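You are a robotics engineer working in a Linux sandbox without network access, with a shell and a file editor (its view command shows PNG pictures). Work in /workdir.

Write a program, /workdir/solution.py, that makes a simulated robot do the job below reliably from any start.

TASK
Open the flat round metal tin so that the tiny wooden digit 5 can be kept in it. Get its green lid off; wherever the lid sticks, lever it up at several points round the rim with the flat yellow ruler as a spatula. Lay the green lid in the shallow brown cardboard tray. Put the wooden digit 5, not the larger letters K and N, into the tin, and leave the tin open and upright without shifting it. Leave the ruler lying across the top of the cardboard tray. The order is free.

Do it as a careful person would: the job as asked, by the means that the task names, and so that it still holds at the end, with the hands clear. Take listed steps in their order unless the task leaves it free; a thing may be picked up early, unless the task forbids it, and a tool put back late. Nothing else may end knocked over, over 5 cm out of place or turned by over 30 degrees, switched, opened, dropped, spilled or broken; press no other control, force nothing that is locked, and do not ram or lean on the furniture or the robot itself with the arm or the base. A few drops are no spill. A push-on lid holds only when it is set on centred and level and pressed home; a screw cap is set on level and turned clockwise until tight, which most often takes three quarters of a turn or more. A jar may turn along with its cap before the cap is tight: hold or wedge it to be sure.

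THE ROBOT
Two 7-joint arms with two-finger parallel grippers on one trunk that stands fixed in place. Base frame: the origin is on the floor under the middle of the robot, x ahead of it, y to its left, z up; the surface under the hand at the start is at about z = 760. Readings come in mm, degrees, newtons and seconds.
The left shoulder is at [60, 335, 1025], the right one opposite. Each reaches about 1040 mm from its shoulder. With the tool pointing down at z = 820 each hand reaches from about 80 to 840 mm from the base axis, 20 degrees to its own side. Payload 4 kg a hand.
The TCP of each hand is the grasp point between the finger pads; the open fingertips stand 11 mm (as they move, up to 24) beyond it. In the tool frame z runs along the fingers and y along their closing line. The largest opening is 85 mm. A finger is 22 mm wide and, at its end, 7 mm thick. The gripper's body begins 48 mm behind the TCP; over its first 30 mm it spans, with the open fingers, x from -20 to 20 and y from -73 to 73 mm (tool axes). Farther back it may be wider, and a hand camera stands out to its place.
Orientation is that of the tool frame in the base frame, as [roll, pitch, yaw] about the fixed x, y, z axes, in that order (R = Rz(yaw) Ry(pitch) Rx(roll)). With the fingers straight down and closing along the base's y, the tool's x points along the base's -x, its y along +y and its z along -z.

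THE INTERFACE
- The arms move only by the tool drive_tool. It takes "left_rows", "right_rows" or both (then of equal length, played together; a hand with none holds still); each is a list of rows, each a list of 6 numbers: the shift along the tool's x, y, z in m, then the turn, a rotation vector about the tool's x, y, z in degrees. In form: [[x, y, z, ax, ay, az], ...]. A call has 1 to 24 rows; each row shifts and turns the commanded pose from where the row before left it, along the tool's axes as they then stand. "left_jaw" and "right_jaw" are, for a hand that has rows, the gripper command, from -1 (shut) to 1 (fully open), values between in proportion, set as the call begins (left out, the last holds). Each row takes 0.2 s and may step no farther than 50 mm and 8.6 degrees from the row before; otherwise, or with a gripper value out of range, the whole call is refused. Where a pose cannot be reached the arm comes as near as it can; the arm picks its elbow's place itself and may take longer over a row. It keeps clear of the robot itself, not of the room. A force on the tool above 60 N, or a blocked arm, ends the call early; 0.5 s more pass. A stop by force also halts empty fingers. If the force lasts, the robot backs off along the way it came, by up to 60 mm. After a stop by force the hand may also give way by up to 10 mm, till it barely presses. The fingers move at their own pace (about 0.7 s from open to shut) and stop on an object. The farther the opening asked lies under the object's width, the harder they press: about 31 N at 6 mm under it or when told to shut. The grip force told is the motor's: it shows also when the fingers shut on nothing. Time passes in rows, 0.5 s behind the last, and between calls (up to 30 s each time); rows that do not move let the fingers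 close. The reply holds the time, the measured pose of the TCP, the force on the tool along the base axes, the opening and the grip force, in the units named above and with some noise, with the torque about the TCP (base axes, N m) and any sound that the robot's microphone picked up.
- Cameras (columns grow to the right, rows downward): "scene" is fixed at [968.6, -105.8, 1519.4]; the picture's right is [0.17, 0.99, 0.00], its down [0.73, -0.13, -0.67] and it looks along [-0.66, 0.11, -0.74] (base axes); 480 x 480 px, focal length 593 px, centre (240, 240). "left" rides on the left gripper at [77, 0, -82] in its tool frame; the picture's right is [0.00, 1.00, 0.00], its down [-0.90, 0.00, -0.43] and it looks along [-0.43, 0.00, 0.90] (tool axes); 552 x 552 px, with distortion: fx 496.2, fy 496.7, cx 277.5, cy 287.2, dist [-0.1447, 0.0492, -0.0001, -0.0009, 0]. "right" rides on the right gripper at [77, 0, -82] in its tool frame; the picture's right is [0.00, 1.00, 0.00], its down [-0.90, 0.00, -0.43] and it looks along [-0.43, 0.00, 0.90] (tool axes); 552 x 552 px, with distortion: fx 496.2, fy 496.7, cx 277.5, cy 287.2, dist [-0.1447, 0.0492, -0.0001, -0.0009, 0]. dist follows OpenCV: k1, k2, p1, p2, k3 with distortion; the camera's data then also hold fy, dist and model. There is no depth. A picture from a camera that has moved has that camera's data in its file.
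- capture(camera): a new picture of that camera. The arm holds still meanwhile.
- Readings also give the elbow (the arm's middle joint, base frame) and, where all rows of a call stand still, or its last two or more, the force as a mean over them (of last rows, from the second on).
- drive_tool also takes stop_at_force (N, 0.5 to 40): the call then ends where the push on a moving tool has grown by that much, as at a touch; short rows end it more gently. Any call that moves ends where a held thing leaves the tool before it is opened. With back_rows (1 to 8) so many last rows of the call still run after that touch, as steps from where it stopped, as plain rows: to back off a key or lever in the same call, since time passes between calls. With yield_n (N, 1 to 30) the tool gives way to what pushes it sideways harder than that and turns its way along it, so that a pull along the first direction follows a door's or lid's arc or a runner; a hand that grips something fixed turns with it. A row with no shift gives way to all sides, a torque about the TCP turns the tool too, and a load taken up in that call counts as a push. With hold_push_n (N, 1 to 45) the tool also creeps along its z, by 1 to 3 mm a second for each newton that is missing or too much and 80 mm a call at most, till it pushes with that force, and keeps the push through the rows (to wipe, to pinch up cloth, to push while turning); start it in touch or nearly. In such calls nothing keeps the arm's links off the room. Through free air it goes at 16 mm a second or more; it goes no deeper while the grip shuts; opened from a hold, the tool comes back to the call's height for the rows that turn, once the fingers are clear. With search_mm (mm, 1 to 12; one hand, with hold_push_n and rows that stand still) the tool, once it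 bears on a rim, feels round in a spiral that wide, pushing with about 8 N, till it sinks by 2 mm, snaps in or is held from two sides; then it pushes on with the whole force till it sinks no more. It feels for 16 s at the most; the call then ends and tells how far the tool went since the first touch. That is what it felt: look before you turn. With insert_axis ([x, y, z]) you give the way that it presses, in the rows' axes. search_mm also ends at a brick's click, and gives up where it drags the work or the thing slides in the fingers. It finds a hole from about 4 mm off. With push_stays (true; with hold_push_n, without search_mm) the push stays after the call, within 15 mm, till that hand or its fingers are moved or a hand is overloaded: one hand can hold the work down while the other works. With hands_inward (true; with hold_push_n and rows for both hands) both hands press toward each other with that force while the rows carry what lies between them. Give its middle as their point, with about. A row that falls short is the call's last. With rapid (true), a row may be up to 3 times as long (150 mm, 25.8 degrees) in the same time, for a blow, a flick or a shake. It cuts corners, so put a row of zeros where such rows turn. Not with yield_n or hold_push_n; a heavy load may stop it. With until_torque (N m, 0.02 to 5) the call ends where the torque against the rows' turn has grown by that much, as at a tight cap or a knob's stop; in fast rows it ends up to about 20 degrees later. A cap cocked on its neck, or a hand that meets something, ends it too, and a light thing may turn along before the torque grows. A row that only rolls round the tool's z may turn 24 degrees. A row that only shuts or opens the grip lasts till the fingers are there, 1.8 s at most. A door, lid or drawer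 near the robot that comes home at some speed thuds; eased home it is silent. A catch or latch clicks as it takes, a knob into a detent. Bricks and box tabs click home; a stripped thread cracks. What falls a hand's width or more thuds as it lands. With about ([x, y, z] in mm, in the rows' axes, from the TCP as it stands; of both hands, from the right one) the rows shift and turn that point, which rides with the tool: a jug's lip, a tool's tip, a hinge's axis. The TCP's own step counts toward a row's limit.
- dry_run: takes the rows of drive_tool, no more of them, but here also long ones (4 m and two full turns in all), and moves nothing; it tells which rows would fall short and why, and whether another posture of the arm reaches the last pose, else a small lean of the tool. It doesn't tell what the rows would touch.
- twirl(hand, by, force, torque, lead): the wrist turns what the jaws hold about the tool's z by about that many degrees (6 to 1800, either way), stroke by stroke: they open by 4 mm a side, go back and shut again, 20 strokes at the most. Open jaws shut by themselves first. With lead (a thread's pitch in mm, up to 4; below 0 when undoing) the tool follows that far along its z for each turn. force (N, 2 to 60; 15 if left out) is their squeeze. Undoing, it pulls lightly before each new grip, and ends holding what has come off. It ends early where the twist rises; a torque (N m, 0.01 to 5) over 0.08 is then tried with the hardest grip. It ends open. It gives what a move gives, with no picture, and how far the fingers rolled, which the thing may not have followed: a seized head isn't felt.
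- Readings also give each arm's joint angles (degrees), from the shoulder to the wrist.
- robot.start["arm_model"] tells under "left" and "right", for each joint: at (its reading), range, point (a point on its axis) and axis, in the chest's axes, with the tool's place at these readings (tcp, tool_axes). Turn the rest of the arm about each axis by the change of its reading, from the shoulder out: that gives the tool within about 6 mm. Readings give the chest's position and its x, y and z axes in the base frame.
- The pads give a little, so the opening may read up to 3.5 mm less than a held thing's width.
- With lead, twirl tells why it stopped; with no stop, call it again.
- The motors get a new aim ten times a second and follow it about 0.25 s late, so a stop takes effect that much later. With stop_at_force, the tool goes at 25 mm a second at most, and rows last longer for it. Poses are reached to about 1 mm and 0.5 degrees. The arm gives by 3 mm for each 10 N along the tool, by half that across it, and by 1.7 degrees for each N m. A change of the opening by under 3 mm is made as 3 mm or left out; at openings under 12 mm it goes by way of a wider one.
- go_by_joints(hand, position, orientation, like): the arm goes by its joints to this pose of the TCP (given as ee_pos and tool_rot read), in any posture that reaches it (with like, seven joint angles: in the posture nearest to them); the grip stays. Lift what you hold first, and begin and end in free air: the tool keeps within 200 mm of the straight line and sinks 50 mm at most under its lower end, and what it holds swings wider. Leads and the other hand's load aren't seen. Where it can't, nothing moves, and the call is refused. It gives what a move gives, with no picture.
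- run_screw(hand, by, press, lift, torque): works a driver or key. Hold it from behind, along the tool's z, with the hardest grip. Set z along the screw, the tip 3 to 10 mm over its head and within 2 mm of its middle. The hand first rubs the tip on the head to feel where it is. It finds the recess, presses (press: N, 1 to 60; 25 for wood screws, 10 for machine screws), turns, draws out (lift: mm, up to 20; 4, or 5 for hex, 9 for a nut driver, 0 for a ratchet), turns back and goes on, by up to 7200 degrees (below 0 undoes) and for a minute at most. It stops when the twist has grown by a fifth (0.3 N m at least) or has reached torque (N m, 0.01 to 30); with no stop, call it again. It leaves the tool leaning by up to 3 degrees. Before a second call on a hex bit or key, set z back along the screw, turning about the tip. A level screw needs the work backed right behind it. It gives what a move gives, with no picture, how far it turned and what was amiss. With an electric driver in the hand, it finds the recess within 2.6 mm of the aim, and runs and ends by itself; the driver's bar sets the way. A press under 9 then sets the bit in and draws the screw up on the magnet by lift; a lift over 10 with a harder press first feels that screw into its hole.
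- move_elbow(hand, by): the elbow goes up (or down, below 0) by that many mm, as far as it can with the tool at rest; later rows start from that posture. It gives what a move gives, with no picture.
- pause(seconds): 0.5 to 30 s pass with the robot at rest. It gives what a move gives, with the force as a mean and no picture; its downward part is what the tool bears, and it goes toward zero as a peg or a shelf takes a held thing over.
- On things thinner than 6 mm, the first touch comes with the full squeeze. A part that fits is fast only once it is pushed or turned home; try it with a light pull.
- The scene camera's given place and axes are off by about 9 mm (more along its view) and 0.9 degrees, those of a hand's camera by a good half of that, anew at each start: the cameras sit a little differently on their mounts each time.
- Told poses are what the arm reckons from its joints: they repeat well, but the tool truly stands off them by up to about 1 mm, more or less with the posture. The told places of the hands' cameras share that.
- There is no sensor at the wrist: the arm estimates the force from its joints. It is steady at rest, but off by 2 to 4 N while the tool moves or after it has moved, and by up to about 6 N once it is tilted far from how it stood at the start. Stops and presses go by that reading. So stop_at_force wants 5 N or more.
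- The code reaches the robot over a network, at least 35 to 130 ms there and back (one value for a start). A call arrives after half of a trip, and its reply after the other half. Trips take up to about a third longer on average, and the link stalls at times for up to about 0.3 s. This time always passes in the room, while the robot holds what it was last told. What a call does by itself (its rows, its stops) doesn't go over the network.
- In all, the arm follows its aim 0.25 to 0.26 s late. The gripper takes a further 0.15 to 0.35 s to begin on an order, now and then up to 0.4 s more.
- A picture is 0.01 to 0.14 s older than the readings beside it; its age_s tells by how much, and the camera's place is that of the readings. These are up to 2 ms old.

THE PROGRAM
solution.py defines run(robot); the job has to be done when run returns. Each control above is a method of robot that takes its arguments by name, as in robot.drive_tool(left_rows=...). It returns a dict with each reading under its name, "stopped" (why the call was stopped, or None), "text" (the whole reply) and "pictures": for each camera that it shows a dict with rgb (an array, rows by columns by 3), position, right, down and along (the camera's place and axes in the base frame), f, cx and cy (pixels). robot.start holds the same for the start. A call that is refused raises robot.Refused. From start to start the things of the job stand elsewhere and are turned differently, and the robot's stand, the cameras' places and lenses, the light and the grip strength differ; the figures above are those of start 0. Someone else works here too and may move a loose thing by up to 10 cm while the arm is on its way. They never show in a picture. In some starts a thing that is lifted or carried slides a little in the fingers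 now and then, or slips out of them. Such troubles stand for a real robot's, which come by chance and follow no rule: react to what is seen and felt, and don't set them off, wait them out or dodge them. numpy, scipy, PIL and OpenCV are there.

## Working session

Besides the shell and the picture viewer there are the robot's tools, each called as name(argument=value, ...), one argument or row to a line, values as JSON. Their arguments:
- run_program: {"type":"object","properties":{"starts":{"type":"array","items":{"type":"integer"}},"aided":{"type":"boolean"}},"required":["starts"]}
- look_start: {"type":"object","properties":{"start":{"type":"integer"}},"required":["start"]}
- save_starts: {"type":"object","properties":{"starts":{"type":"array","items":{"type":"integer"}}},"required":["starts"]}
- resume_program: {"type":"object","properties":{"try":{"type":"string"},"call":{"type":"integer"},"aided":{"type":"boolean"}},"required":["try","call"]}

Start 0 reads:
t: 0.0
left_ee_pos: [511.9, 182.7, 1024.8]
left_tool_rot: [-180.0, 0.1, -179.9]
left_ft_force: [0.0, 0.0, 0.0]
left_ft_torque: [0.0, 0.0, 0.0]
left_width: 85.2
left_grasp_force: 0.1
left_joint angles: [-4.3, 28.1, -36.1, 79.1, 16.5, 77.9, 148.0]
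left_elbow: [254.0, 351.0, 1398.1]
right_ee_pos: [515.0, -173.2, 1009.3]
right_tool_rot: [180.0, 0.0, -179.9]
right_ft_force: [0.0, 0.0, 0.0]
right_ft_torque: [0.0, 0.0, 0.0]
right_width: 85.2
right_grasp_force: 0.1
right_joint angles: [-7.1, 31.5, -43.7, 79.8, 21.7, 77.2, 142.9]
right_elbow: [274.0, -364.0, 1386.1]
chest position: [-0.1, -0.0, 1024.8]
chest axes: [[1.0, 0.0004, 0.0], [-0.0004, 1.0, 0.0], [0.0, 0.0, 1.0]]
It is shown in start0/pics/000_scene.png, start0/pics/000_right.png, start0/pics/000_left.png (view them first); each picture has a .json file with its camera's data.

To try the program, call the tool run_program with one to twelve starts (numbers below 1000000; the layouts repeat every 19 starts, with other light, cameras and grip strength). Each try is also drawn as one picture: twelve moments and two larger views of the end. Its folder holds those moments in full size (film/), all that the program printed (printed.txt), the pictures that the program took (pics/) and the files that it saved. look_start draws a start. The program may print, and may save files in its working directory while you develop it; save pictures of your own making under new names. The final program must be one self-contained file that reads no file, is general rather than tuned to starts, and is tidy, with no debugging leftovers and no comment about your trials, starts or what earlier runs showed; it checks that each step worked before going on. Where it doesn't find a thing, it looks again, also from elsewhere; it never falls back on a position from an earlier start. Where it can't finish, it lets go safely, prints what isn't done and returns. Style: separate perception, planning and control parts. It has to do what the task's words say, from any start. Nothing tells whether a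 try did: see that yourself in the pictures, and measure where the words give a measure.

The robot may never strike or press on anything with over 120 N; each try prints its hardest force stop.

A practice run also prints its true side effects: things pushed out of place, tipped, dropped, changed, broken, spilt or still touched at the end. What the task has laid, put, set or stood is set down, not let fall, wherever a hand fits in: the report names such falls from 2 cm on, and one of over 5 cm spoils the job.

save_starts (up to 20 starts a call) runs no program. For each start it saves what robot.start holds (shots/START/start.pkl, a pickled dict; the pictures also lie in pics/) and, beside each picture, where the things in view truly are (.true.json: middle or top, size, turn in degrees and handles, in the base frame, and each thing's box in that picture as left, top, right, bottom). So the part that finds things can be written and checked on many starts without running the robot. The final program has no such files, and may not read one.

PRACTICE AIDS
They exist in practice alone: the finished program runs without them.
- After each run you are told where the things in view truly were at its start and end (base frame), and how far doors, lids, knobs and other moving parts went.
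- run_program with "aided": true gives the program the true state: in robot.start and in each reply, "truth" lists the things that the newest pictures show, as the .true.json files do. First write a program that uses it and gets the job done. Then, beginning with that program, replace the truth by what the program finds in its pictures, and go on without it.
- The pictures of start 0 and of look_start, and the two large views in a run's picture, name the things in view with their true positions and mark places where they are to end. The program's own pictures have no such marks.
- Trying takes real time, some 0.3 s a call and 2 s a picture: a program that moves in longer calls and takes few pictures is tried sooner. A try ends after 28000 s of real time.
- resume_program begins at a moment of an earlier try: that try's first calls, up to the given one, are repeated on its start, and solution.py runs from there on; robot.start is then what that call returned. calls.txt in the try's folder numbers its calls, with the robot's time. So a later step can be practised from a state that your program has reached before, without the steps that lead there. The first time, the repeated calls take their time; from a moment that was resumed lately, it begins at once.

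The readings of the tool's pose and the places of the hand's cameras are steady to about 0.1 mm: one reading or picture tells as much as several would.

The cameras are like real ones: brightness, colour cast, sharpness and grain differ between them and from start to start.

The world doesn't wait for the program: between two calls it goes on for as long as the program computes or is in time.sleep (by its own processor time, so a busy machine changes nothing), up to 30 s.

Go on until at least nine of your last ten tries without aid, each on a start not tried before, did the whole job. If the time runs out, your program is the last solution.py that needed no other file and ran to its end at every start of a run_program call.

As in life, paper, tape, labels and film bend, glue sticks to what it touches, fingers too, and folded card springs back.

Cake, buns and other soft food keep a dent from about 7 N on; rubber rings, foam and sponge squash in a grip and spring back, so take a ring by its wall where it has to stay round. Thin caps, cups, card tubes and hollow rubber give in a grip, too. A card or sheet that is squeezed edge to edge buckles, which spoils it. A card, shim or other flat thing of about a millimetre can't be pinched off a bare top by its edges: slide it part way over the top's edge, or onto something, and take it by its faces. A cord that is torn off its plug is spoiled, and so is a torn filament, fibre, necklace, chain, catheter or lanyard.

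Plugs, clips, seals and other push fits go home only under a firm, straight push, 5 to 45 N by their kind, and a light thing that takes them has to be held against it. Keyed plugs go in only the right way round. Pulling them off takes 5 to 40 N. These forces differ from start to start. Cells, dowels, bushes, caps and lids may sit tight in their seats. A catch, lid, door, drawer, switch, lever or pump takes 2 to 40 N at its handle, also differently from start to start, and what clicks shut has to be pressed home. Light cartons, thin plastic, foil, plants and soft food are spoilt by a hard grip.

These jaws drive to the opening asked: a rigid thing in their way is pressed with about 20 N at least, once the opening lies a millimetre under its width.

```bash
cd /workdir; ls -laR . | head -50; for f in start0/pics/*.json; do echo $f; cat $f; echo; done; nproc; free -g; python3 -c "import cv2, scipy, numpy; print(cv2.__version__, scipy.__version__, numpy.__version__)"; pip list 2>/dev/null
```

```text
.:
total 16
drwxr-xr-x  4 agent agent 4096 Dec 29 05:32 .
drwxr-xr-x 22 root  root  4096 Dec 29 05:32 ..
drwxr-xr-x  2 agent agent 4096 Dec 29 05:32 pics
drwxr-xr-x  3 agent agent 4096 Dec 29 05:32 start0

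./pics:
total 8
drwxr-xr-x 2 agent agent 4096 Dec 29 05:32 .
drwxr-xr-x 4 agent agent 4096 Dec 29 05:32 ..

./start0:
total 12
drwxr-xr-x 3 agent agent 4096 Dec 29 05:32 .
drwxr-xr-x 4 agent agent 4096 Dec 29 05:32 ..
drwxr-xr-x 2 agent agent 4096 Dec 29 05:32 pics

./start0/pics:
total 1060
drwxr-xr-x 2 agent agent   4096 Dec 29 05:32 .
drwxr-xr-x 3 agent agent   4096 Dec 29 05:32 ..
-rw-r--r-- 1 agent agent    274 Jan  1  1970 000_left.json
-rw-r--r-- 1 agent agent 368513 Jan  1  1970 000_left.png
-rw-r--r-- 1 agent agent    272 Jan  1  1970 000_right.json
-rw-r--r-- 1 agent agent 355636 Jan  1  1970 000_right.png
-rw-r--r-- 1 agent agent    193 Jan  1  1970 000_scene.json
-rw-r--r-- 1 agent agent 338494 Jan  1  1970 000_scene.png
start0/pics/000_left.json
{"position": [435.2, 182.1, 1105.9], "right": [-0.0014, 1.0, -0.0007], "down": [0.9017, 0.0015, 0.4322], "along": [0.4322, 0.0001, -0.9017], "f": 496.2, "cx": 277.5, "cy": 287.2, "fy": 496.7, "dist": [-0.1447, 0.0492, -0.0001, -0.0009, 0], "model": "radial", "age_s": 0.133}
start0/pics/000_right.json
{"position": [437.6, -172.8, 1090.7], "right": [-0.0014, 1.0, 0.0004], "down": [0.902, 0.0012, 0.4318], "along": [0.4318, 0.0009, -0.902], "f": 496.2, "cx": 277.5, "cy": 287.2, "fy": 496.7, "dist": [-0.1447, 0.0492, -0.0001, -0.0009, 0], "model": "radial", "age_s": 0.132}
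start0/pics/000_scene.json
{"position": [968.6, -105.8, 1519.4], "right": [0.17, 0.9854, 0.0], "down": [0.7295, -0.1258, -0.6723], "along": [-0.6626, 0.1143, -0.7402], "f": 593.4, "cx": 240.0, "cy": 240.0, "age_s": 0.12}
2
               total        used        free      shared  buff/cache   available
Mem:               3           0           3           0           0           3
Swap:              0           0           0
4.12.0 1.16.1 2.3.5
```

View /workdir/start0/pics/000_scene.png

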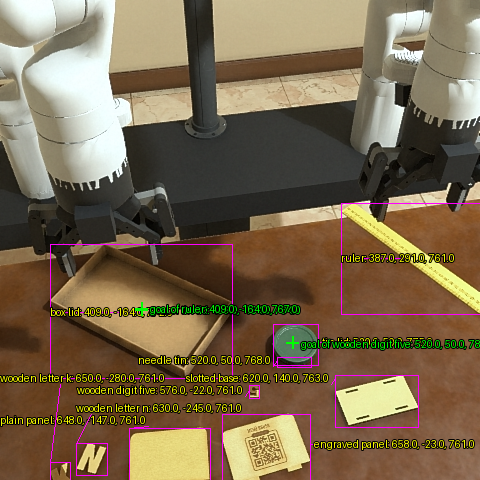

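View /workdir/start0/pics/000_right.png

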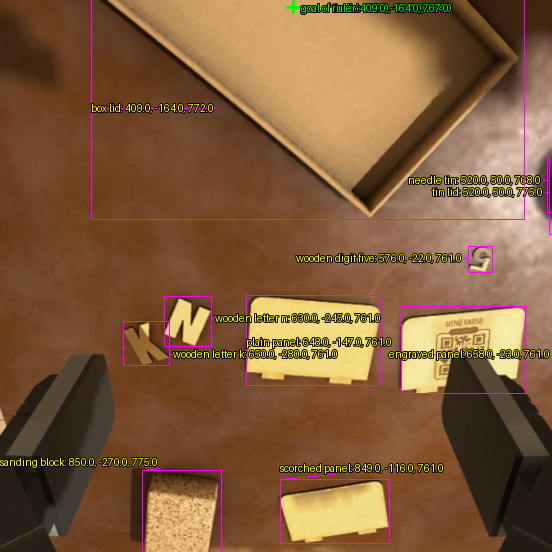

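View /workdir/start0/pics/000_left.png

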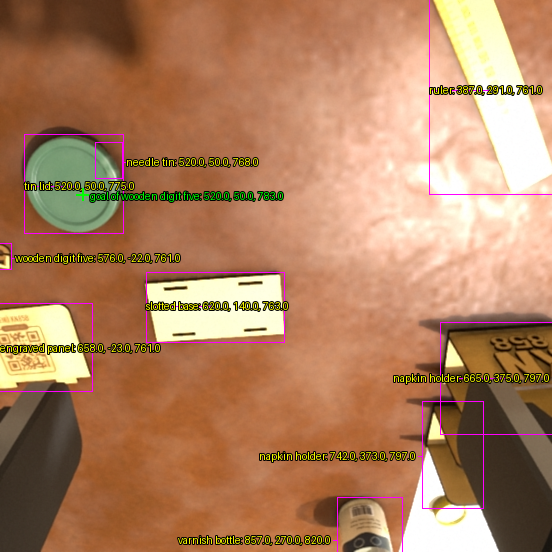

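save_starts(
  starts=[0,1,2,3,4,5,6,7,8,9,10,11,12,13,14,15,16,17,18],
)

```text
shots/0: start.pkl, pics/000_scene.true.json, pics/000_right.true.json, pics/000_left.true.json
shots/1: start.pkl, pics/000_scene.true.json, pics/000_right.true.json, pics/000_left.true.json
shots/2: start.pkl, pics/000_scene.true.json, pics/000_right.true.json, pics/000_left.true.json
shots/3: start.pkl, pics/000_scene.true.json, pics/000_right.true.json, pics/000_left.true.json
shots/4: start.pkl, pics/000_scene.true.json, pics/000_right.true.json, pics/000_left.true.json
shots/5: start.pkl, pics/000_scene.true.json, pics/000_right.true.json, pics/000_left.true.json
shots/6: start.pkl, pics/000_scene.true.json, pics/000_right.true.json, pics/000_left.true.json
shots/7: start.pkl, pics/000_scene.true.json, pics/000_right.true.json, pics/000_left.true.json
shots/8: start.pkl, pics/000_scene.true.json, pics/000_right.true.json, pics/000_left.true.json
shots/9: start.pkl, pics/000_scene.true.json, pics/000_right.true.json, pics/000_left.true.json
shots/10: start.pkl, pics/000_scene.true.json, pics/000_right.true.json, pics/000_left.true.json
shots/11: start.pkl, pics/000_scene.true.json, pics/000_right.true.json, pics/000_left.true.json
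shots/12: start.pkl, pics/000_scene.true.json, pics/000_right.true.json, pics/000_left.true.json
shots/13: start.pkl, pics/000_scene.true.json, pics/000_right.true.json, pics/000_left.true.json
shots/14: start.pkl, pics/000_scene.true.json, pics/000_right.true.json, pics/000_left.true.json
shots/15: start.pkl, pics/000_scene.true.json, pics/000_right.true.json, pics/000_left.true.json
shots/16: start.pkl, pics/000_scene.true.json, pics/000_right.true.json, pics/000_left.true.json
shots/17: start.pkl, pics/000_scene.true.json, pics/000_right.true.json, pics/000_left.true.json
shots/18: start.pkl, pics/000_scene.true.json, pics/000_right.true.json, pics/000_left.true.json
```

```bash
cd /workdir; ls shots/0 shots/0/pics; cat shots/0/pics/000_scene.true.json; echo; cat shots/0/pics/000_left.true.json; python3 -c "
import pickle
s=pickle.load(open('shots/0/start.pkl','rb'))
for k,v in s.items():
    if k=='pictures':
        for c,p in v.items(): print(c,{a:(b.shape if a=='rgb' else b) for a,b in p.items()})
    else: print(k,v)
"
```

```text
shots/0:
pics
start.pkl

shots/0/pics:
000_left.json
000_left.png
000_left.true.json
000_right.json
000_right.png
000_right.true.json
000_scene.json
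000_scene.png
000_scene.true.json
{"time_s": 0.0, "things": [{"name": "tin lid", "centre": [520.0, 50.0, 775.0], "size": [66.0, 66.0, 10.0], "yaw": 90.0, "tilt": 0, "foot_top_z": [771.0, 780.0], "box": [273, 324, 318, 365]}, {"name": "carton lid", "top": [409.0, -164.0, 764.0], "size": [238.0, 128.0], "yaw": -130.0}, {"name": "wooden digit five", "centre": [576.0, -22.0, 761.0], "size": [14.0, 18.0, 3.0], "yaw": -101.0, "tilt": 0, "foot_top_z": [760.0, 763.0], "box": [249, 385, 259, 398]}, {"name": "needle tin", "centre": [520.0, 50.0, 768.0], "size": [58.0, 58.0, 15.0], "yaw": 90.0, "tilt": 0, "foot_top_z": [760.0, 775.0], "box": [277, 357, 311, 367]}, {"name": "ruler", "centre": [387.0, 291.0, 761.0], "size": [312.0, 34.0, 3.0], "yaw": -150.0, "tilt": 0, "foot_top_z": [760.0, 763.0], "box": [341, 203, 480, 314]}, {"name": "box lid", "centre": [409.0, -164.0, 772.0], "size": [244.0, 134.0, 25.0], "yaw": -130.0, "tilt": 0, "foot_top_z": [760.0, 785.0], "box": [50, 244, 232, 378]}, {"name": "plain panel", "centre": [648.0, -147.0, 761.0], "size": [100.0, 74.0, 3.0], "yaw": 85.0, "tilt": 0, "foot_top_z": [760.0, 763.0], "box": [129, 428, 210, 480]}, {"name": "wooden letter n", "centre": [630.0, -245.0, 761.0], "size": [26.0, 35.0, 3.0], "yaw": 65.0, "tilt": 0, "foot_top_z": [760.0, 763.0], "box": [76, 443, 107, 475]}, {"name": "slotted base", "centre": [620.0, 140.0, 763.0], "size": [100.0, 50.0, 6.0], "yaw": 94.0, "tilt": 0, "foot_top_z": [760.0, 765.0], "box": [335, 375, 418, 427]}, {"name": "wooden letter k", "centre": [650.0, -280.0, 761.0], "size": [24.0, 35.0, 3.0], "yaw": 110.0, "tilt": 0, "foot_top_z": [760.0, 763.0], "box": [50, 462, 70, 480]}, {"name": "engraved panel", "centre": [658.0, -23.0, 761.0], "size": [100.0, 74.0, 3.0], "yaw": 96.0, "tilt": 0, "foot_top_z":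 [760.0, 763.0], "box": [222, 414, 310, 480]}, {"name": "napkin holder", "centre": [665.0, 375.0, 797.0], "size": [100.0, 50.0, 75.0], "yaw": 93.0, "tilt": 0, "foot_top_z": [760.0, 834.0]}, {"name": "napkin holder", "centre": [742.0, 373.0, 797.0], "size": [100.0, 50.0, 75.0], "yaw": 89.0, "tilt": 0, "foot_top_z": [760.0, 835.0]}, {"name": "varnish bottle", "centre": [857.0, 270.0, 820.0], "size": [46.0, 46.0, 121.0], "yaw": 152.0, "tilt": 0, "foot_top_z": [760.0, 881.0]}, {"name": "scorched panel", "centre": [849.0, -116.0, 761.0], "size": [100.0, 74.0, 3.0], "yaw": 102.0, "tilt": 0, "foot_top_z": [760.0, 763.0]}, {"name": "sanding block", "centre": [850.0, -270.0, 775.0], "size": [110.0, 62.0, 30.0], "yaw": 170.0, "tilt": 0, "foot_top_z": [760.0, 790.0]}]}
{"time_s": 0.0, "things": [{"name": "tin lid", "centre": [520.0, 50.0, 775.0], "size": [66.0, 66.0, 10.0], "yaw": 90.0, "tilt": 0, "foot_top_z": [771.0, 780.0], "box": [24, 134, 123, 233]}, {"name": "carton lid", "top": [409.0, -164.0, 764.0], "size": [238.0, 128.0], "yaw": -130.0}, {"name": "wooden digit five", "centre": [576.0, -22.0, 761.0], "size": [14.0, 18.0, 3.0], "yaw": -101.0, "tilt": 0, "foot_top_z": [760.0, 763.0], "box": [-9, 243, 11, 269]}, {"name": "needle tin", "centre": [520.0, 50.0, 768.0], "size": [58.0, 58.0, 15.0], "yaw": 90.0, "tilt": 0, "foot_top_z": [760.0, 775.0], "box": [95, 142, 122, 178]}, {"name": "ruler", "centre": [387.0, 291.0, 761.0], "size": [312.0, 34.0, 3.0], "yaw": -150.0, "tilt": 0, "foot_top_z": [760.0, 763.0], "box": [429, -8, 554, 194]}, {"name": "box lid", "centre": [409.0, -164.0, 772.0], "size": [244.0, 134.0, 25.0], "yaw": -130.0, "tilt": 0, "foot_top_z": [760.0, 785.0]}, {"name": "plain panel", "centre": [648.0, -147.0, 761.0], "size": [100.0, 74.0, 3.0], "yaw": 85.0, "tilt":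 0, "foot_top_z": [760.0, 763.0]}, {"name": "wooden letter n", "centre": [630.0, -245.0, 761.0], "size": [26.0, 35.0, 3.0], "yaw": 65.0, "tilt": 0, "foot_top_z": [760.0, 763.0]}, {"name": "slotted base", "centre": [620.0, 140.0, 763.0], "size": [100.0, 50.0, 6.0], "yaw": 94.0, "tilt": 0, "foot_top_z": [760.0, 765.0], "box": [146, 272, 284, 342]}, {"name": "wooden letter k", "centre": [650.0, -280.0, 761.0], "size": [24.0, 35.0, 3.0], "yaw": 110.0, "tilt": 0, "foot_top_z": [760.0, 763.0]}, {"name": "engraved panel", "centre": [658.0, -23.0, 761.0], "size": [100.0, 74.0, 3.0], "yaw": 96.0, "tilt": 0, "foot_top_z": [760.0, 763.0], "box": [-22, 303, 92, 391]}, {"name": "napkin holder", "centre": [665.0, 375.0, 797.0], "size": [100.0, 50.0, 75.0], "yaw": 93.0, "tilt": 0, "foot_top_z": [760.0, 834.0], "box": [440, 322, 576, 434]}, {"name": "napkin holder", "centre": [742.0, 373.0, 797.0], "size": [100.0, 50.0, 75.0], "yaw": 89.0, "tilt": 0, "foot_top_z": [760.0, 835.0], "box": [422, 401, 483, 508]}, {"name": "varnish bottle", "centre": [857.0, 270.0, 820.0], "size": [46.0, 46.0, 121.0], "yaw": 152.0, "tilt": 0, "foot_top_z": [760.0, 881.0], "box": [337, 497, 402, 586]}, {"name": "scorched panel", "centre": [849.0, -116.0, 761.0], "size": [100.0, 74.0, 3.0], "yaw": 102.0, "tilt": 0, "foot_top_z": [760.0, 763.0]}, {"name": "sanding block", "centre": [850.0, -270.0, 775.0], "size": [110.0, 62.0, 30.0], "yaw": 170.0, "tilt": 0, "foot_top_z": [760.0, 790.0]}]}stopped None
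text t: 0.0
left_ee_pos: [511.9, 182.7, 1024.8]
left_tool_rot: [-180.0, 0.1, -179.9]
left_ft_force: [0.0, 0.0, 0.0]
left_ft_torque: [0.0, 0.0, 0.0]
left_width: 85.2
left_grasp_force: 0.1
left_joint angles: [-4.3, 28.1, -36.1, 79.1, 16.5, 77.9, 148.0]
left_elbow: [254.0, 351.0, 1398.1]
right_ee_pos: [515.0, -173.2, 1009.3]
right_tool_rot: [180.0, 0.0, -179.9]
right_ft_force: [0.0, 0.0, 0.0]
right_ft_torque: [0.0, 0.0, 0.0]
right_width: 85.2
right_grasp_force: 0.1
right_joint angles: [-7.1, 31.5, -43.7, 79.8, 21.7, 77.2, 142.9]
right_elbow: [274.0, -364.0, 1386.1]
chest position: [-0.1, -0.0, 1024.8]
chest axes: [[1.0, 0.0004, 0.0], [-0.0004, 1.0, 0.0], [0.0, 0.0, 1.0]]
t 0.0
left_ee_pos [511.9, 182.7, 1024.8]
left_tool_rot [-180.0, 0.1, -179.9]
left_ft_force [0.0, 0.0, 0.0]
left_ft_torque [0.0, 0.0, 0.0]
left_width 85.2
left_grasp_force 0.1
left_joint angles [-4.3, 28.1, -36.1, 79.1, 16.5, 77.9, 148.0]
left_elbow [254.0, 351.0, 1398.1]
right_ee_pos [515.0, -173.2, 1009.3]
right_tool_rot [180.0, 0.0, -179.9]
right_ft_force [0.0, 0.0, 0.0]
right_ft_torque [0.0, 0.0, 0.0]
right_width 85.2
right_grasp_force 0.1
right_joint angles [-7.1, 31.5, -43.7, 79.8, 21.7, 77.2, 142.9]
right_elbow [274.0, -364.0, 1386.1]
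chest position [-0.1, -0.0, 1024.8]
chest axes [[1.0, 0.0004, 0.0], [-0.0004, 1.0, 0.0], [0.0, 0.0, 1.0]]
scene {'position': array([ 968.6, -105.8, 1519.4]), 'right': array([0.17  , 0.9854, 0.    ]), 'down': array([ 0.7295, -0.1258, -0.6723]), 'along': array([-0.6626,  0.1143, -0.7402]), 'f': 593.4, 'cx': 240.0, 'cy': 240.0, 'age_s': 0.12, 'rgb': (480, 480, 3)}
right {'position': array([ 437.6, -172.8, 1090.7]), 'right': array([-1.4e-03,  1.0e+00,  4.0e-04]), 'down': array([0.902 , 0.0012, 0.4318]), 'along': array([ 4.318e-01,  9.000e-04, -9.020e-01]), 'f': 496.2, 'cx': 277.5, 'cy': 287.2, 'fy': 496.7, 'dist': array([-1.447e-01,  4.920e-02, -1.000e-04, -9.000e-04,  0.000e+00]), 'model': 'radial', 'age_s': 0.132, 'rgb': (552, 552, 3)}
left {'position': array([ 435.2,  182.1, 1105.9]), 'right': array([-1.4e-03,  1.0e+00, -7.0e-04]), 'down': array([0.9017, 0.0015, 0.4322]), 'along': array([ 4.322e-01,  1.000e-04, -9.017e-01]), 'f': 496.2, 'cx': 277.5, 'cy': 287.2, 'fy': 496.7, 'dist': array([-1.447e-01,  4.920e-02, -1.000e-04, -9.000e-04,  0.000e+00]), 'model': 'radial', 'age_s': 0.133, 'rgb': (552, 552, 3)}
arm_model {'left': {'at': [-4.27, 28.1, -36.06, 79.13, 16.47, 77.94, 148.01], 'range': [[-175.0, 175.0], [-126.0, 126.0], [-175.0, 175.0], [2.0, 145.0], [-175.0, 175.0], [-117.0, 117.0], [-175.0, 175.0]], 'point': [[60.0, 330.0, -128.4], [59.6, 335.4, 0.0], [158.0, 349.1, 185.6], [253.9, 351.1, 372.9], [423.9, 237.8, 331.4], [511.8, 182.8, 309.4], [511.8, 182.6, 141.9]], 'axis': [[0.0, 0.0, -1.0], [-0.0744, 0.9972, 0.0], [0.4697, 0.0351, 0.8821], [0.4576, 0.8448, -0.2773], [0.83, -0.5177, -0.2077], [0.5292, 0.8485, 0.0001], [0.001, -0.0006, -1.0]], 'slides': [False, False, False, False, False, False, False], 'tcp': [512.0, 182.5, -0.1], 'tool_axes': [[-1.0, -0.0007, -0.001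], [-0.0007, 1.0, -0.0006], [0.001, -0.0006, -1.0]]}, 'right': {'at': [-7.1, 31.5, -43.72, 79.8, 21.72, 77.24, 142.95], 'range': [[-175.0, 175.0], [-126.0, 126.0], [-175.0, 175.0], [2.0, 145.0], [-175.0, 175.0], [-117.0, 117.0], [-175.0, 175.0]], 'point': [[60.0, -330.0, -128.4], [59.3, -335.3, 0.0], [167.6, -355.2, 179.4], [273.5, -363.8, 361.1], [432.5, -236.1, 317.4], [514.8, -173.6, 294.0], [514.7, -173.4, 126.6]], 'axis': [[0.0, 0.0, 1.0], [0.1235, 0.9923, 0.0], [-0.5185, 0.0645, -0.8527], [-0.4955, 0.79, 0.3611], [-0.7777, -0.5886, 0.2206], [-0.6035, 0.7974, 0.0001], [-0.0002, -0.0003, 1.0]], 'slides': [False, False, False, False, False, False, False], 'tcp': [514.7, -173.3, -15.5], 'tool_axes': [[-1.0, -0.0012, -0.0002], [-0.0012, 1.0, 0.0003], [0.0002, 0.0003, -1.0]]}}
```

```bash
cd /workdir; mkdir -p dev; cat > dev/tab.py <<'E'
import json,pickle,glob,sys
for s in range(19):
    th={}
    for c in ['scene','left','right']:
        for t in json.load(open(f'shots/{s}/pics/000_{c}.true.json'))['things']:
            th.setdefault(t['name'],t)
    st=pickle.load(open(f'shots/{s}/start.pkl','rb'))
    print(s, st['left_ee_pos'],st['right_ee_pos'],st['left_tool_rot'],st['right_tool_rot'], st['pictures']['scene']['position'], st['chest position'])
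    for n in ['tin lid','needle tin','ruler','box lid','wooden digit five','wooden letter k','wooden letter n']:
        t=th.get(n)
        if t: print('   ',n,t['centre'],t['size'],t['yaw'],t['foot_top_z'])
    print('    others',[(n,t.get('centre')[:2]) for n,t in th.items() if n not in ['tin lid','needle tin','ruler','box lid','wooden digit five','wooden letter k','wooden letter n','carton lid']])
E
python3 dev/tab.py
python3 - <<'E'
from PIL import Image
for k,rng in enumerate([range(0,4),range(4,8),range(8,12),range(12,16),range(16,19)]):
    im=Image.new('RGB',(552*3,552*len(rng)))
    for i,s in enumerate(rng):
        for j,c in enumerate(['scene','right','left']):
            im.paste(Image.open(f'/workdir/shots/{s}/pics/000_{c}.png'),(552*j,552*i))
    im.save(f'/workdir/dev/m{k}.png')
E
```

```text
0 [511.9, 182.7, 1024.8] [515.0, -173.2, 1009.3] [-180.0, 0.1, -179.9] [180.0, 0.0, -179.9] [ 968.6 -105.8 1519.4] [-0.1, -0.0, 1024.8]
    tin lid [520.0, 50.0, 775.0] [66.0, 66.0, 10.0] 90.0 [771.0, 780.0]
    needle tin [520.0, 50.0, 768.0] [58.0, 58.0, 15.0] 90.0 [760.0, 775.0]
    ruler [387.0, 291.0, 761.0] [312.0, 34.0, 3.0] -150.0 [760.0, 763.0]
    box lid [409.0, -164.0, 772.0] [244.0, 134.0, 25.0] -130.0 [760.0, 785.0]
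    wooden digit five [576.0, -22.0, 761.0] [14.0, 18.0, 3.0] -101.0 [760.0, 763.0]
    wooden letter k [650.0, -280.0, 761.0] [24.0, 35.0, 3.0] 110.0 [760.0, 763.0]
    wooden letter n [630.0, -245.0, 761.0] [26.0, 35.0, 3.0] 65.0 [760.0, 763.0]
    others [('plain panel', [648.0, -147.0]), ('slotted base', [620.0, 140.0]), ('engraved panel', [658.0, -23.0]), ('napkin holder', [665.0, 375.0]), ('varnish bottle', [857.0, 270.0]), ('scorched panel', [849.0, -116.0]), ('sanding block', [850.0, -270.0])]
1 [526.5, 137.4, 1014.2] [452.6, -301.7, 1064.3] [-179.9, 0.0, -179.8] [-179.9, 0.0, 180.0] [ 872.3  337.4 1523. ] [0.0, 0.1, 1024.9]
    tin lid [520.0, 0.0, 775.0] [66.0, 66.0, 10.0] 90.0 [771.0, 780.0]
    needle tin [520.0, 0.0, 768.0] [58.0, 58.0, 15.0] 90.0 [760.0, 775.0]
    ruler [392.0, 218.0, 761.0] [312.0, 34.0, 3.0] 133.0 [760.0, 763.0]
    box lid [414.0, -225.0, 772.0] [244.0, 134.0, 25.0] 92.0 [760.0, 785.0]
    wooden digit five [589.0, -144.0, 761.0] [14.0, 18.0, 3.0] 157.0 [760.0, 763.0]
    wooden letter k [650.0, -330.0, 761.0] [24.0, 35.0, 3.0] 110.0 [760.0, 763.0]
    wooden letter n [630.0, -295.0, 761.0] [26.0, 35.0, 3.0] 65.0 [760.0, 763.0]
    others [('slotted base', [620.0, 90.0]), ('napkin holder', [665.0, 325.0]), ('engraved panel', [658.0, -73.0]), ('plain panel', [648.0, -197.0]), ('varnish bottle', [857.0, 220.0]), ('bottle cap', [850.0, 309.0])]
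2 [481.4, 251.7, 1023.9] [502.1, -207.9, 1025.7] [-180.0, 0.0, -179.9] [180.0, 0.0, -180.0] [ 835.9  414.6 1528.6] [0.1, 0.1, 1024.8]
    tin lid [470.0, 50.0, 775.0] [66.0, 66.0, 10.0] 90.0 [771.0, 780.0]
    needle tin [470.0, 50.0, 768.0] [58.0, 58.0, 15.0] 90.0 [760.0, 775.0]
    ruler [355.0, 211.0, 761.0] [312.0, 34.0, 3.0] -70.0 [760.0, 763.0]
    box lid [423.0, -192.0, 772.0] [244.0, 134.0, 25.0] -56.0 [760.0, 785.0]
    wooden digit five [514.0, 208.0, 761.0] [14.0, 18.0, 3.0] 119.0 [760.0, 763.0]
    wooden letter k [600.0, -280.0, 761.0] [24.0, 35.0, 3.0] 110.0 [760.0, 763.0]
    wooden letter n [580.0, -245.0, 761.0] [26.0, 35.0, 3.0] 65.0 [760.0, 763.0]
    others [('plain panel', [598.0, -147.0]), ('slotted base', [570.0, 140.0]), ('napkin holder', [615.0, 375.0]), ('engraved panel', [608.0, -23.0]), ('varnish bottle', [807.0, 270.0]), ('sanding block', [800.0, -270.0])]
3 [481.2, 252.1, 990.9] [445.7, -113.4, 1053.0] [-179.9, 0.0, -179.8] [-180.0, 0.0, -180.0] [ 885.4  487.9 1323.3] [0.1, -0.1, 1024.7]
    tin lid [520.0, 50.0, 775.0] [66.0, 66.0, 10.0] 90.0 [771.0, 780.0]
    needle tin [520.0, 50.0, 768.0] [58.0, 58.0, 15.0] 90.0 [760.0, 775.0]
    ruler [427.0, 145.0, 761.0] [312.0, 34.0, 3.0] 174.0 [760.0, 763.0]
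    box lid [456.0, -112.0, 772.0] [244.0, 134.0, 25.0] -28.0 [760.0, 785.0]
    wooden digit five [394.0, 209.0, 761.0] [14.0, 18.0, 3.0] 99.0 [760.0, 763.0]
    wooden letter k [650.0, -280.0, 761.0] [24.0, 35.0, 3.0] 110.0 [760.0, 763.0]
    wooden letter n [630.0, -245.0, 761.0] [26.0, 35.0, 3.0] 65.0 [760.0, 763.0]
    others [('slotted base', [620.0, 140.0]), ('napkin holder', [665.0, 375.0]), ('plain panel', [648.0, -147.0]), ('engraved panel', [658.0, -23.0]), ('varnish bottle', [857.0, 270.0])]
4 [513.9, 177.6, 1037.9] [480.2, -254.6, 1072.5] [-180.0, 0.0, -180.0] [-180.0, 0.1, 180.0] [1053.8   94.1 1355.4] [0.1, -0.0, 1024.9]
    tin lid [520.0, 0.0, 775.0] [66.0, 66.0, 10.0] 90.0 [771.0, 780.0]
    needle tin [520.0, 0.0, 768.0] [58.0, 58.0, 15.0] 90.0 [760.0, 775.0]
    ruler [338.0, 62.0, 761.0] [312.0, 34.0, 3.0] -84.0 [760.0, 763.0]
    box lid [454.0, -265.0, 772.0] [244.0, 134.0, 25.0] 90.0 [760.0, 785.0]
    wooden digit five [506.0, 211.0, 761.0] [14.0, 18.0, 3.0] 12.0 [760.0, 763.0]
    wooden letter k [650.0, -330.0, 761.0] [24.0, 35.0, 3.0] 110.0 [760.0, 763.0]
    wooden letter n [630.0, -295.0, 761.0] [26.0, 35.0, 3.0] 65.0 [760.0, 763.0]
    others [('slotted base', [620.0, 90.0]), ('napkin holder', [665.0, 325.0]), ('plain panel', [648.0, -197.0]), ('engraved panel', [658.0, -73.0]), ('varnish bottle', [857.0, 220.0])]
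5 [522.7, 148.0, 1010.6] [418.5, -191.1, 1095.5] [-180.0, 0.0, -179.9] [179.9, 0.1, -179.9] [ 296.8 -758.6 1342.7] [0.1, 0.0, 1024.8]
    tin lid [520.0, 50.0, 775.0] [66.0, 66.0, 10.0] 90.0 [771.0, 780.0]
    needle tin [520.0, 50.0, 768.0] [58.0, 58.0, 15.0] 90.0 [760.0, 775.0]
    ruler [333.0, 75.0, 761.0] [312.0, 34.0, 3.0] 82.0 [760.0, 763.0]
    box lid [439.0, -220.0, 772.0] [244.0, 134.0, 25.0] -26.0 [760.0, 785.0]
    wooden digit five [582.0, -63.0, 761.0] [14.0, 18.0, 3.0] -51.0 [760.0, 763.0]
    wooden letter k [650.0, -280.0, 761.0] [24.0, 35.0, 3.0] 110.0 [760.0, 763.0]
    wooden letter n [630.0, -245.0, 761.0] [26.0, 35.0, 3.0] 65.0 [760.0, 763.0]
    others [('slotted base', [620.0, 140.0]), ('engraved panel', [658.0, -23.0]), ('napkin holder', [665.0, 375.0]), ('plain panel', [648.0, -147.0]), ('varnish bottle', [857.0, 270.0])]
6 [498.3, 329.6, 1053.9] [443.6, -121.3, 1049.3] [179.9, 0.1, -179.8] [180.0, 0.0, -180.0] [ 494.6 -574.8 1519. ] [-0.1, -0.0, 1024.8]
    tin lid [470.0, 100.0, 775.0] [66.0, 66.0, 10.0] 90.0 [771.0, 780.0]
    needle tin [470.0, 100.0, 768.0] [58.0, 58.0, 15.0] 90.0 [760.0, 775.0]
    ruler [291.0, 282.0, 761.0] [312.0, 34.0, 3.0] -66.0 [760.0, 763.0]
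    box lid [367.0, -164.0, 772.0] [244.0, 134.0, 25.0] 62.0 [760.0, 785.0]
    wooden digit five [239.0, 58.0, 761.0] [14.0, 18.0, 3.0] -13.0 [760.0, 763.0]
    wooden letter k [600.0, -230.0, 761.0] [24.0, 35.0, 3.0] 110.0 [760.0, 763.0]
    wooden letter n [580.0, -195.0, 761.0] [26.0, 35.0, 3.0] 65.0 [760.0, 763.0]
    others [('napkin holder', [615.0, 425.0]), ('plain panel', [598.0, -97.0]), ('slotted base', [570.0, 190.0]), ('engraved panel', [608.0, 27.0]), ('varnish bottle', [807.0, 320.0])]
7 [546.4, 308.1, 998.6] [515.2, -173.1, 1037.1] [180.0, 0.0, -179.9] [180.0, 0.0, 180.0] [ 244.5 -752.4 1348.3] [-0.0, 0.0, 1024.7]
    tin lid [520.0, 100.0, 775.0] [66.0, 66.0, 10.0] 90.0 [771.0, 780.0]
    needle tin [520.0, 100.0, 768.0] [58.0, 58.0, 15.0] 90.0 [760.0, 775.0]
    ruler [410.0, 262.0, 761.0] [312.0, 34.0, 3.0] 25.0 [760.0, 763.0]
    box lid [438.0, -161.0, 772.0] [244.0, 134.0, 25.0] -55.0 [760.0, 785.0]
    wooden digit five [288.0, -60.0, 761.0] [14.0, 18.0, 3.0] -4.0 [760.0, 763.0]
    wooden letter k [650.0, -230.0, 761.0] [24.0, 35.0, 3.0] 110.0 [760.0, 763.0]
    wooden letter n [630.0, -195.0, 761.0] [26.0, 35.0, 3.0] 65.0 [760.0, 763.0]
    others [('napkin holder', [665.0, 425.0]), ('slotted base', [620.0, 190.0]), ('plain panel', [648.0, -97.0]), ('varnish bottle', [857.0, 320.0]), ('engraved panel', [658.0, 27.0])]
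8 [503.5, 204.4, 993.1] [424.6, -176.6, 1060.8] [-179.9, 0.1, -179.9] [179.9, 0.1, -179.9] [  73.6  -17.6 1758. ] [-0.2, -0.0, 1024.7]
    tin lid [470.0, 0.0, 775.0] [66.0, 66.0, 10.0] 90.0 [771.0, 780.0]
    needle tin [470.0, 0.0, 768.0] [58.0, 58.0, 15.0] 90.0 [760.0, 775.0]
    ruler [378.0, 60.0, 761.0] [312.0, 34.0, 3.0] 100.0 [760.0, 763.0]
    box lid [444.0, -254.0, 772.0] [244.0, 134.0, 25.0] 78.0 [760.0, 785.0]
    wooden digit five [299.0, 166.0, 761.0] [14.0, 18.0, 3.0] -159.0 [760.0, 763.0]
    wooden letter k [600.0, -330.0, 761.0] [24.0, 35.0, 3.0] 110.0 [760.0, 763.0]
    wooden letter n [580.0, -295.0, 761.0] [26.0, 35.0, 3.0] 65.0 [760.0, 763.0]
    others [('napkin holder', [615.0, 325.0]), ('slotted base', [570.0, 90.0]), ('plain panel', [598.0, -197.0]), ('varnish bottle', [807.0, 220.0]), ('engraved panel', [608.0, -73.0]), ('bottle cap', [800.0, 309.0])]
9 [450.7, 93.8, 1073.1] [458.1, -292.2, 1067.7] [180.0, 0.0, -179.9] [180.0, 0.0, -180.0] [ 902.5 -371.8 1401.6] [0.1, 0.1, 1024.6]
    tin lid [470.0, 0.0, 775.0] [66.0, 66.0, 10.0] 90.0 [771.0, 780.0]
    needle tin [470.0, 0.0, 768.0] [58.0, 58.0, 15.0] 90.0 [760.0, 775.0]
    ruler [289.0, 107.0, 761.0] [312.0, 34.0, 3.0] -99.0 [760.0, 763.0]
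    box lid [374.0, -195.0, 772.0] [244.0, 134.0, 25.0] -44.0 [760.0, 785.0]
    wooden digit five [534.0, -165.0, 761.0] [14.0, 18.0, 3.0] -111.0 [760.0, 763.0]
    wooden letter k [600.0, -330.0, 761.0] [24.0, 35.0, 3.0] 110.0 [760.0, 763.0]
    wooden letter n [580.0, -295.0, 761.0] [26.0, 35.0, 3.0] 65.0 [760.0, 763.0]
    others [('slotted base', [570.0, 90.0]), ('plain panel', [598.0, -197.0]), ('engraved panel', [608.0, -73.0]), ('napkin holder', [615.0, 325.0])]
10 [497.3, 219.4, 1042.8] [493.5, -227.2, 1049.4] [180.0, 0.0, -179.9] [179.9, 0.1, -180.0] [ 975.2 -323.8 1451.6] [0.0, -0.0, 1024.7]
    tin lid [520.0, 0.0, 775.0] [66.0, 66.0, 10.0] 90.0 [771.0, 780.0]
    needle tin [520.0, 0.0, 768.0] [58.0, 58.0, 15.0] 90.0 [760.0, 775.0]
    ruler [353.0, 45.0, 761.0] [312.0, 34.0, 3.0] 85.0 [760.0, 763.0]
    box lid [494.0, -205.0, 772.0] [244.0, 134.0, 25.0] 66.0 [760.0, 785.0]
    wooden digit five [418.0, 90.0, 761.0] [14.0, 18.0, 3.0] -67.0 [760.0, 763.0]
    wooden letter k [650.0, -330.0, 761.0] [24.0, 35.0, 3.0] 110.0 [760.0, 763.0]
    wooden letter n [630.0, -295.0, 761.0] [26.0, 35.0, 3.0] 65.0 [760.0, 763.0]
    others [('napkin holder', [665.0, 325.0]), ('plain panel', [648.0, -197.0]), ('slotted base', [620.0, 90.0]), ('engraved panel', [658.0, -73.0]), ('varnish bottle', [857.0, 220.0])]
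11 [520.8, 155.6, 1013.5] [477.7, -259.7, 1019.8] [-180.0, 0.0, -179.9] [179.9, 0.1, 180.0] [ 917.7 -324.2 1586.5] [0.1, -0.1, 1024.7]
    tin lid [570.0, 0.0, 775.0] [66.0, 66.0, 10.0] 90.0 [771.0, 780.0]
    needle tin [570.0, 0.0, 768.0] [58.0, 58.0, 15.0] 90.0 [760.0, 775.0]
    ruler [470.0, 242.0, 761.0] [312.0, 34.0, 3.0] 93.0 [760.0, 763.0]
    box lid [521.0, -203.0, 772.0] [244.0, 134.0, 25.0] 65.0 [760.0, 785.0]
    wooden digit five [485.0, 43.0, 761.0] [14.0, 18.0, 3.0] -83.0 [760.0, 763.0]
    wooden letter k [700.0, -330.0, 761.0] [24.0, 35.0, 3.0] 110.0 [760.0, 763.0]
    wooden letter n [680.0, -295.0, 761.0] [26.0, 35.0, 3.0] 65.0 [760.0, 763.0]
    others [('slotted base', [670.0, 90.0]), ('napkin holder', [715.0, 325.0]), ('plain panel', [698.0, -197.0]), ('engraved panel', [708.0, -73.0]), ('varnish bottle', [907.0, 220.0])]
12 [473.1, 267.1, 1066.1] [500.7, -211.0, 1007.5] [179.9, 0.0, -180.0] [-180.0, 0.0, -180.0] [1186.1  172.  1804.5] [-0.1, -0.0, 1024.8]
    tin lid [570.0, 100.0, 775.0] [66.0, 66.0, 10.0] 90.0 [771.0, 780.0]
    needle tin [570.0, 100.0, 768.0] [58.0, 58.0, 15.0] 90.0 [760.0, 775.0]
    ruler [412.0, 196.0, 761.0] [312.0, 34.0, 3.0] -79.0 [760.0, 763.0]
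    box lid [496.0, -109.0, 772.0] [244.0, 134.0, 25.0] 102.0 [760.0, 785.0]
    wooden digit five [613.0, 43.0, 761.0] [14.0, 18.0, 3.0] -119.0 [760.0, 763.0]
    wooden letter k [700.0, -230.0, 761.0] [24.0, 35.0, 3.0] 110.0 [760.0, 763.0]
    wooden letter n [680.0, -195.0, 761.0] [26.0, 35.0, 3.0] 65.0 [760.0, 763.0]
    others [('plain panel', [698.0, -97.0]), ('slotted base', [670.0, 190.0]), ('engraved panel', [708.0, 27.0]), ('napkin holder', [715.0, 425.0])]
13 [495.8, 223.5, 1065.0] [473.9, -265.7, 1080.4] [-180.0, 0.0, -179.9] [-180.0, 0.1, -179.9] [1059.1 -106.2 1402. ] [-0.0, -0.1, 1024.6]
    tin lid [570.0, 0.0, 775.0] [66.0, 66.0, 10.0] 90.0 [771.0, 780.0]
    needle tin [570.0, 0.0, 768.0] [58.0, 58.0, 15.0] 90.0 [760.0, 775.0]
    ruler [379.0, 17.0, 761.0] [312.0, 34.0, 3.0] -82.0 [760.0, 763.0]
    box lid [509.0, -191.0, 772.0] [244.0, 134.0, 25.0] -83.0 [760.0, 785.0]
    wooden digit five [477.0, 128.0, 761.0] [14.0, 18.0, 3.0] -35.0 [760.0, 763.0]
    wooden letter k [700.0, -330.0, 761.0] [24.0, 35.0, 3.0] 110.0 [760.0, 763.0]
    wooden letter n [680.0, -295.0, 761.0] [26.0, 35.0, 3.0] 65.0 [760.0, 763.0]
    others [('napkin holder', [715.0, 325.0]), ('slotted base', [670.0, 90.0]), ('plain panel', [698.0, -197.0]), ('engraved panel', [708.0, -73.0])]
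14 [429.8, 162.3, 1079.1] [468.5, -274.4, 1017.5] [-180.0, 0.0, -180.0] [179.9, 0.1, 180.0] [ 810.1  447.  1546.9] [-0.2, -0.1, 1024.8]
    tin lid [520.0, 0.0, 775.0] [66.0, 66.0, 10.0] 90.0 [771.0, 780.0]
    needle tin [520.0, 0.0, 768.0] [58.0, 58.0, 15.0] 90.0 [760.0, 775.0]
    ruler [352.0, 183.0, 761.0] [312.0, 34.0, 3.0] -109.0 [760.0, 763.0]
    box lid [464.0, -263.0, 772.0] [244.0, 134.0, 25.0] 53.0 [760.0, 785.0]
    wooden digit five [430.0, 128.0, 761.0] [14.0, 18.0, 3.0] -164.0 [760.0, 763.0]
    wooden letter k [650.0, -330.0, 761.0] [24.0, 35.0, 3.0] 110.0 [760.0, 763.0]
    wooden letter n [630.0, -295.0, 761.0] [26.0, 35.0, 3.0] 65.0 [760.0, 763.0]
    others [('plain panel', [648.0, -197.0]), ('slotted base', [620.0, 90.0]), ('engraved panel', [658.0, -73.0]), ('napkin holder', [665.0, 325.0])]
15 [486.8, 242.0, 1031.3] [510.2, -186.7, 993.5] [180.0, 0.1, 180.0] [-180.0, 0.0, -180.0] [ 833.   601.3 1410.1] [-0.0, -0.0, 1025.0]
    tin lid [520.0, 50.0, 775.0] [66.0, 66.0, 10.0] 90.0 [771.0, 780.0]
    needle tin [520.0, 50.0, 768.0] [58.0, 58.0, 15.0] 90.0 [760.0, 775.0]
    ruler [337.0, 251.0, 761.0] [312.0, 34.0, 3.0] -77.0 [760.0, 763.0]
    box lid [446.0, -204.0, 772.0] [244.0, 134.0, 25.0] -94.0 [760.0, 785.0]
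    wooden digit five [575.0, 189.0, 761.0] [14.0, 18.0, 3.0] 80.0 [760.0, 763.0]
    wooden letter k [650.0, -280.0, 761.0] [24.0, 35.0, 3.0] 110.0 [760.0, 763.0]
    wooden letter n [630.0, -245.0, 761.0] [26.0, 35.0, 3.0] 65.0 [760.0, 763.0]
    others [('plain panel', [648.0, -147.0]), ('slotted base', [620.0, 140.0]), ('engraved panel', [658.0, -23.0]), ('napkin holder', [665.0, 375.0]), ('sanding block', [850.0, -270.0]), ('scorched panel', [849.0, -117.0])]
16 [468.4, 275.1, 1041.4] [490.0, -235.4, 1030.2] [-179.9, 0.1, -180.0] [180.0, 0.1, 180.0] [1080.8   53.1 1363.3] [-0.1, 0.0, 1024.9]
    tin lid [470.0, 50.0, 775.0] [66.0, 66.0, 10.0] 90.0 [771.0, 780.0]
    needle tin [470.0, 50.0, 768.0] [58.0, 58.0, 15.0] 90.0 [760.0, 775.0]
    ruler [386.0, 293.0, 761.0] [312.0, 34.0, 3.0] -54.0 [760.0, 763.0]
    box lid [420.0, -170.0, 772.0] [244.0, 134.0, 25.0] 90.0 [760.0, 785.0]
    wooden digit five [473.0, -12.0, 761.0] [14.0, 18.0, 3.0] -83.0 [760.0, 763.0]
    wooden letter k [600.0, -280.0, 761.0] [24.0, 35.0, 3.0] 110.0 [760.0, 763.0]
    wooden letter n [580.0, -245.0, 761.0] [26.0, 35.0, 3.0] 65.0 [760.0, 763.0]
    others [('plain panel', [598.0, -147.0]), ('napkin holder', [615.0, 375.0]), ('slotted base', [570.0, 140.0]), ('engraved panel', [608.0, -23.0]), ('sanding block', [800.0, -270.0]), ('varnish bottle', [807.0, 270.0])]
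17 [433.1, 155.3, 1056.6] [479.9, -255.4, 1011.6] [-180.0, 0.0, -179.9] [-180.0, 0.0, 180.0] [ 916.    46.1 1546. ] [-0.2, -0.0, 1024.9]
    tin lid [520.0, 0.0, 775.0] [66.0, 66.0, 10.0] 90.0 [771.0, 780.0]
    needle tin [520.0, 0.0, 768.0] [58.0, 58.0, 15.0] 90.0 [760.0, 775.0]
    ruler [370.0, 174.0, 761.0] [312.0, 34.0, 3.0] -94.0 [760.0, 763.0]
    box lid [411.0, -197.0, 772.0] [244.0, 134.0, 25.0] 80.0 [760.0, 785.0]
    wooden digit five [444.0, 55.0, 761.0] [14.0, 18.0, 3.0] 52.0 [760.0, 763.0]
    wooden letter k [650.0, -330.0, 761.0] [24.0, 35.0, 3.0] 110.0 [760.0, 763.0]
    wooden letter n [630.0, -295.0, 761.0] [26.0, 35.0, 3.0] 65.0 [760.0, 763.0]
    others [('plain panel', [648.0, -197.0]), ('slotted base', [620.0, 90.0]), ('engraved panel', [658.0, -73.0]), ('napkin holder', [665.0, 325.0]), ('sanding block', [850.0, -320.0])]
18 [513.2, 178.8, 1014.0] [508.9, -190.4, 993.9] [-179.9, 0.1, -180.0] [-180.0, 0.0, -180.0] [1217.8  413.3 1559.8] [0.1, -0.1, 1024.9]
    tin lid [470.0, 0.0, 775.0] [66.0, 66.0, 10.0] 90.0 [771.0, 780.0]
    needle tin [470.0, 0.0, 768.0] [58.0, 58.0, 15.0] 90.0 [760.0, 775.0]
    ruler [286.0, 129.0, 761.0] [312.0, 34.0, 3.0] 82.0 [760.0, 763.0]
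    box lid [413.0, -193.0, 772.0] [244.0, 134.0, 25.0] 98.0 [760.0, 785.0]
    wooden digit five [395.0, 237.0, 761.0] [14.0, 18.0, 3.0] -122.0 [760.0, 763.0]
    wooden letter k [600.0, -330.0, 761.0] [24.0, 35.0, 3.0] 110.0 [760.0, 763.0]
    wooden letter n [580.0, -295.0, 761.0] [26.0, 35.0, 3.0] 65.0 [760.0, 763.0]
    others [('plain panel', [598.0, -197.0]), ('slotted base', [570.0, 90.0]), ('engraved panel', [608.0, -73.0]), ('napkin holder', [615.0, 325.0]), ('varnish bottle', [807.0, 220.0]), ('scorched panel', [799.0, -167.0])]
```

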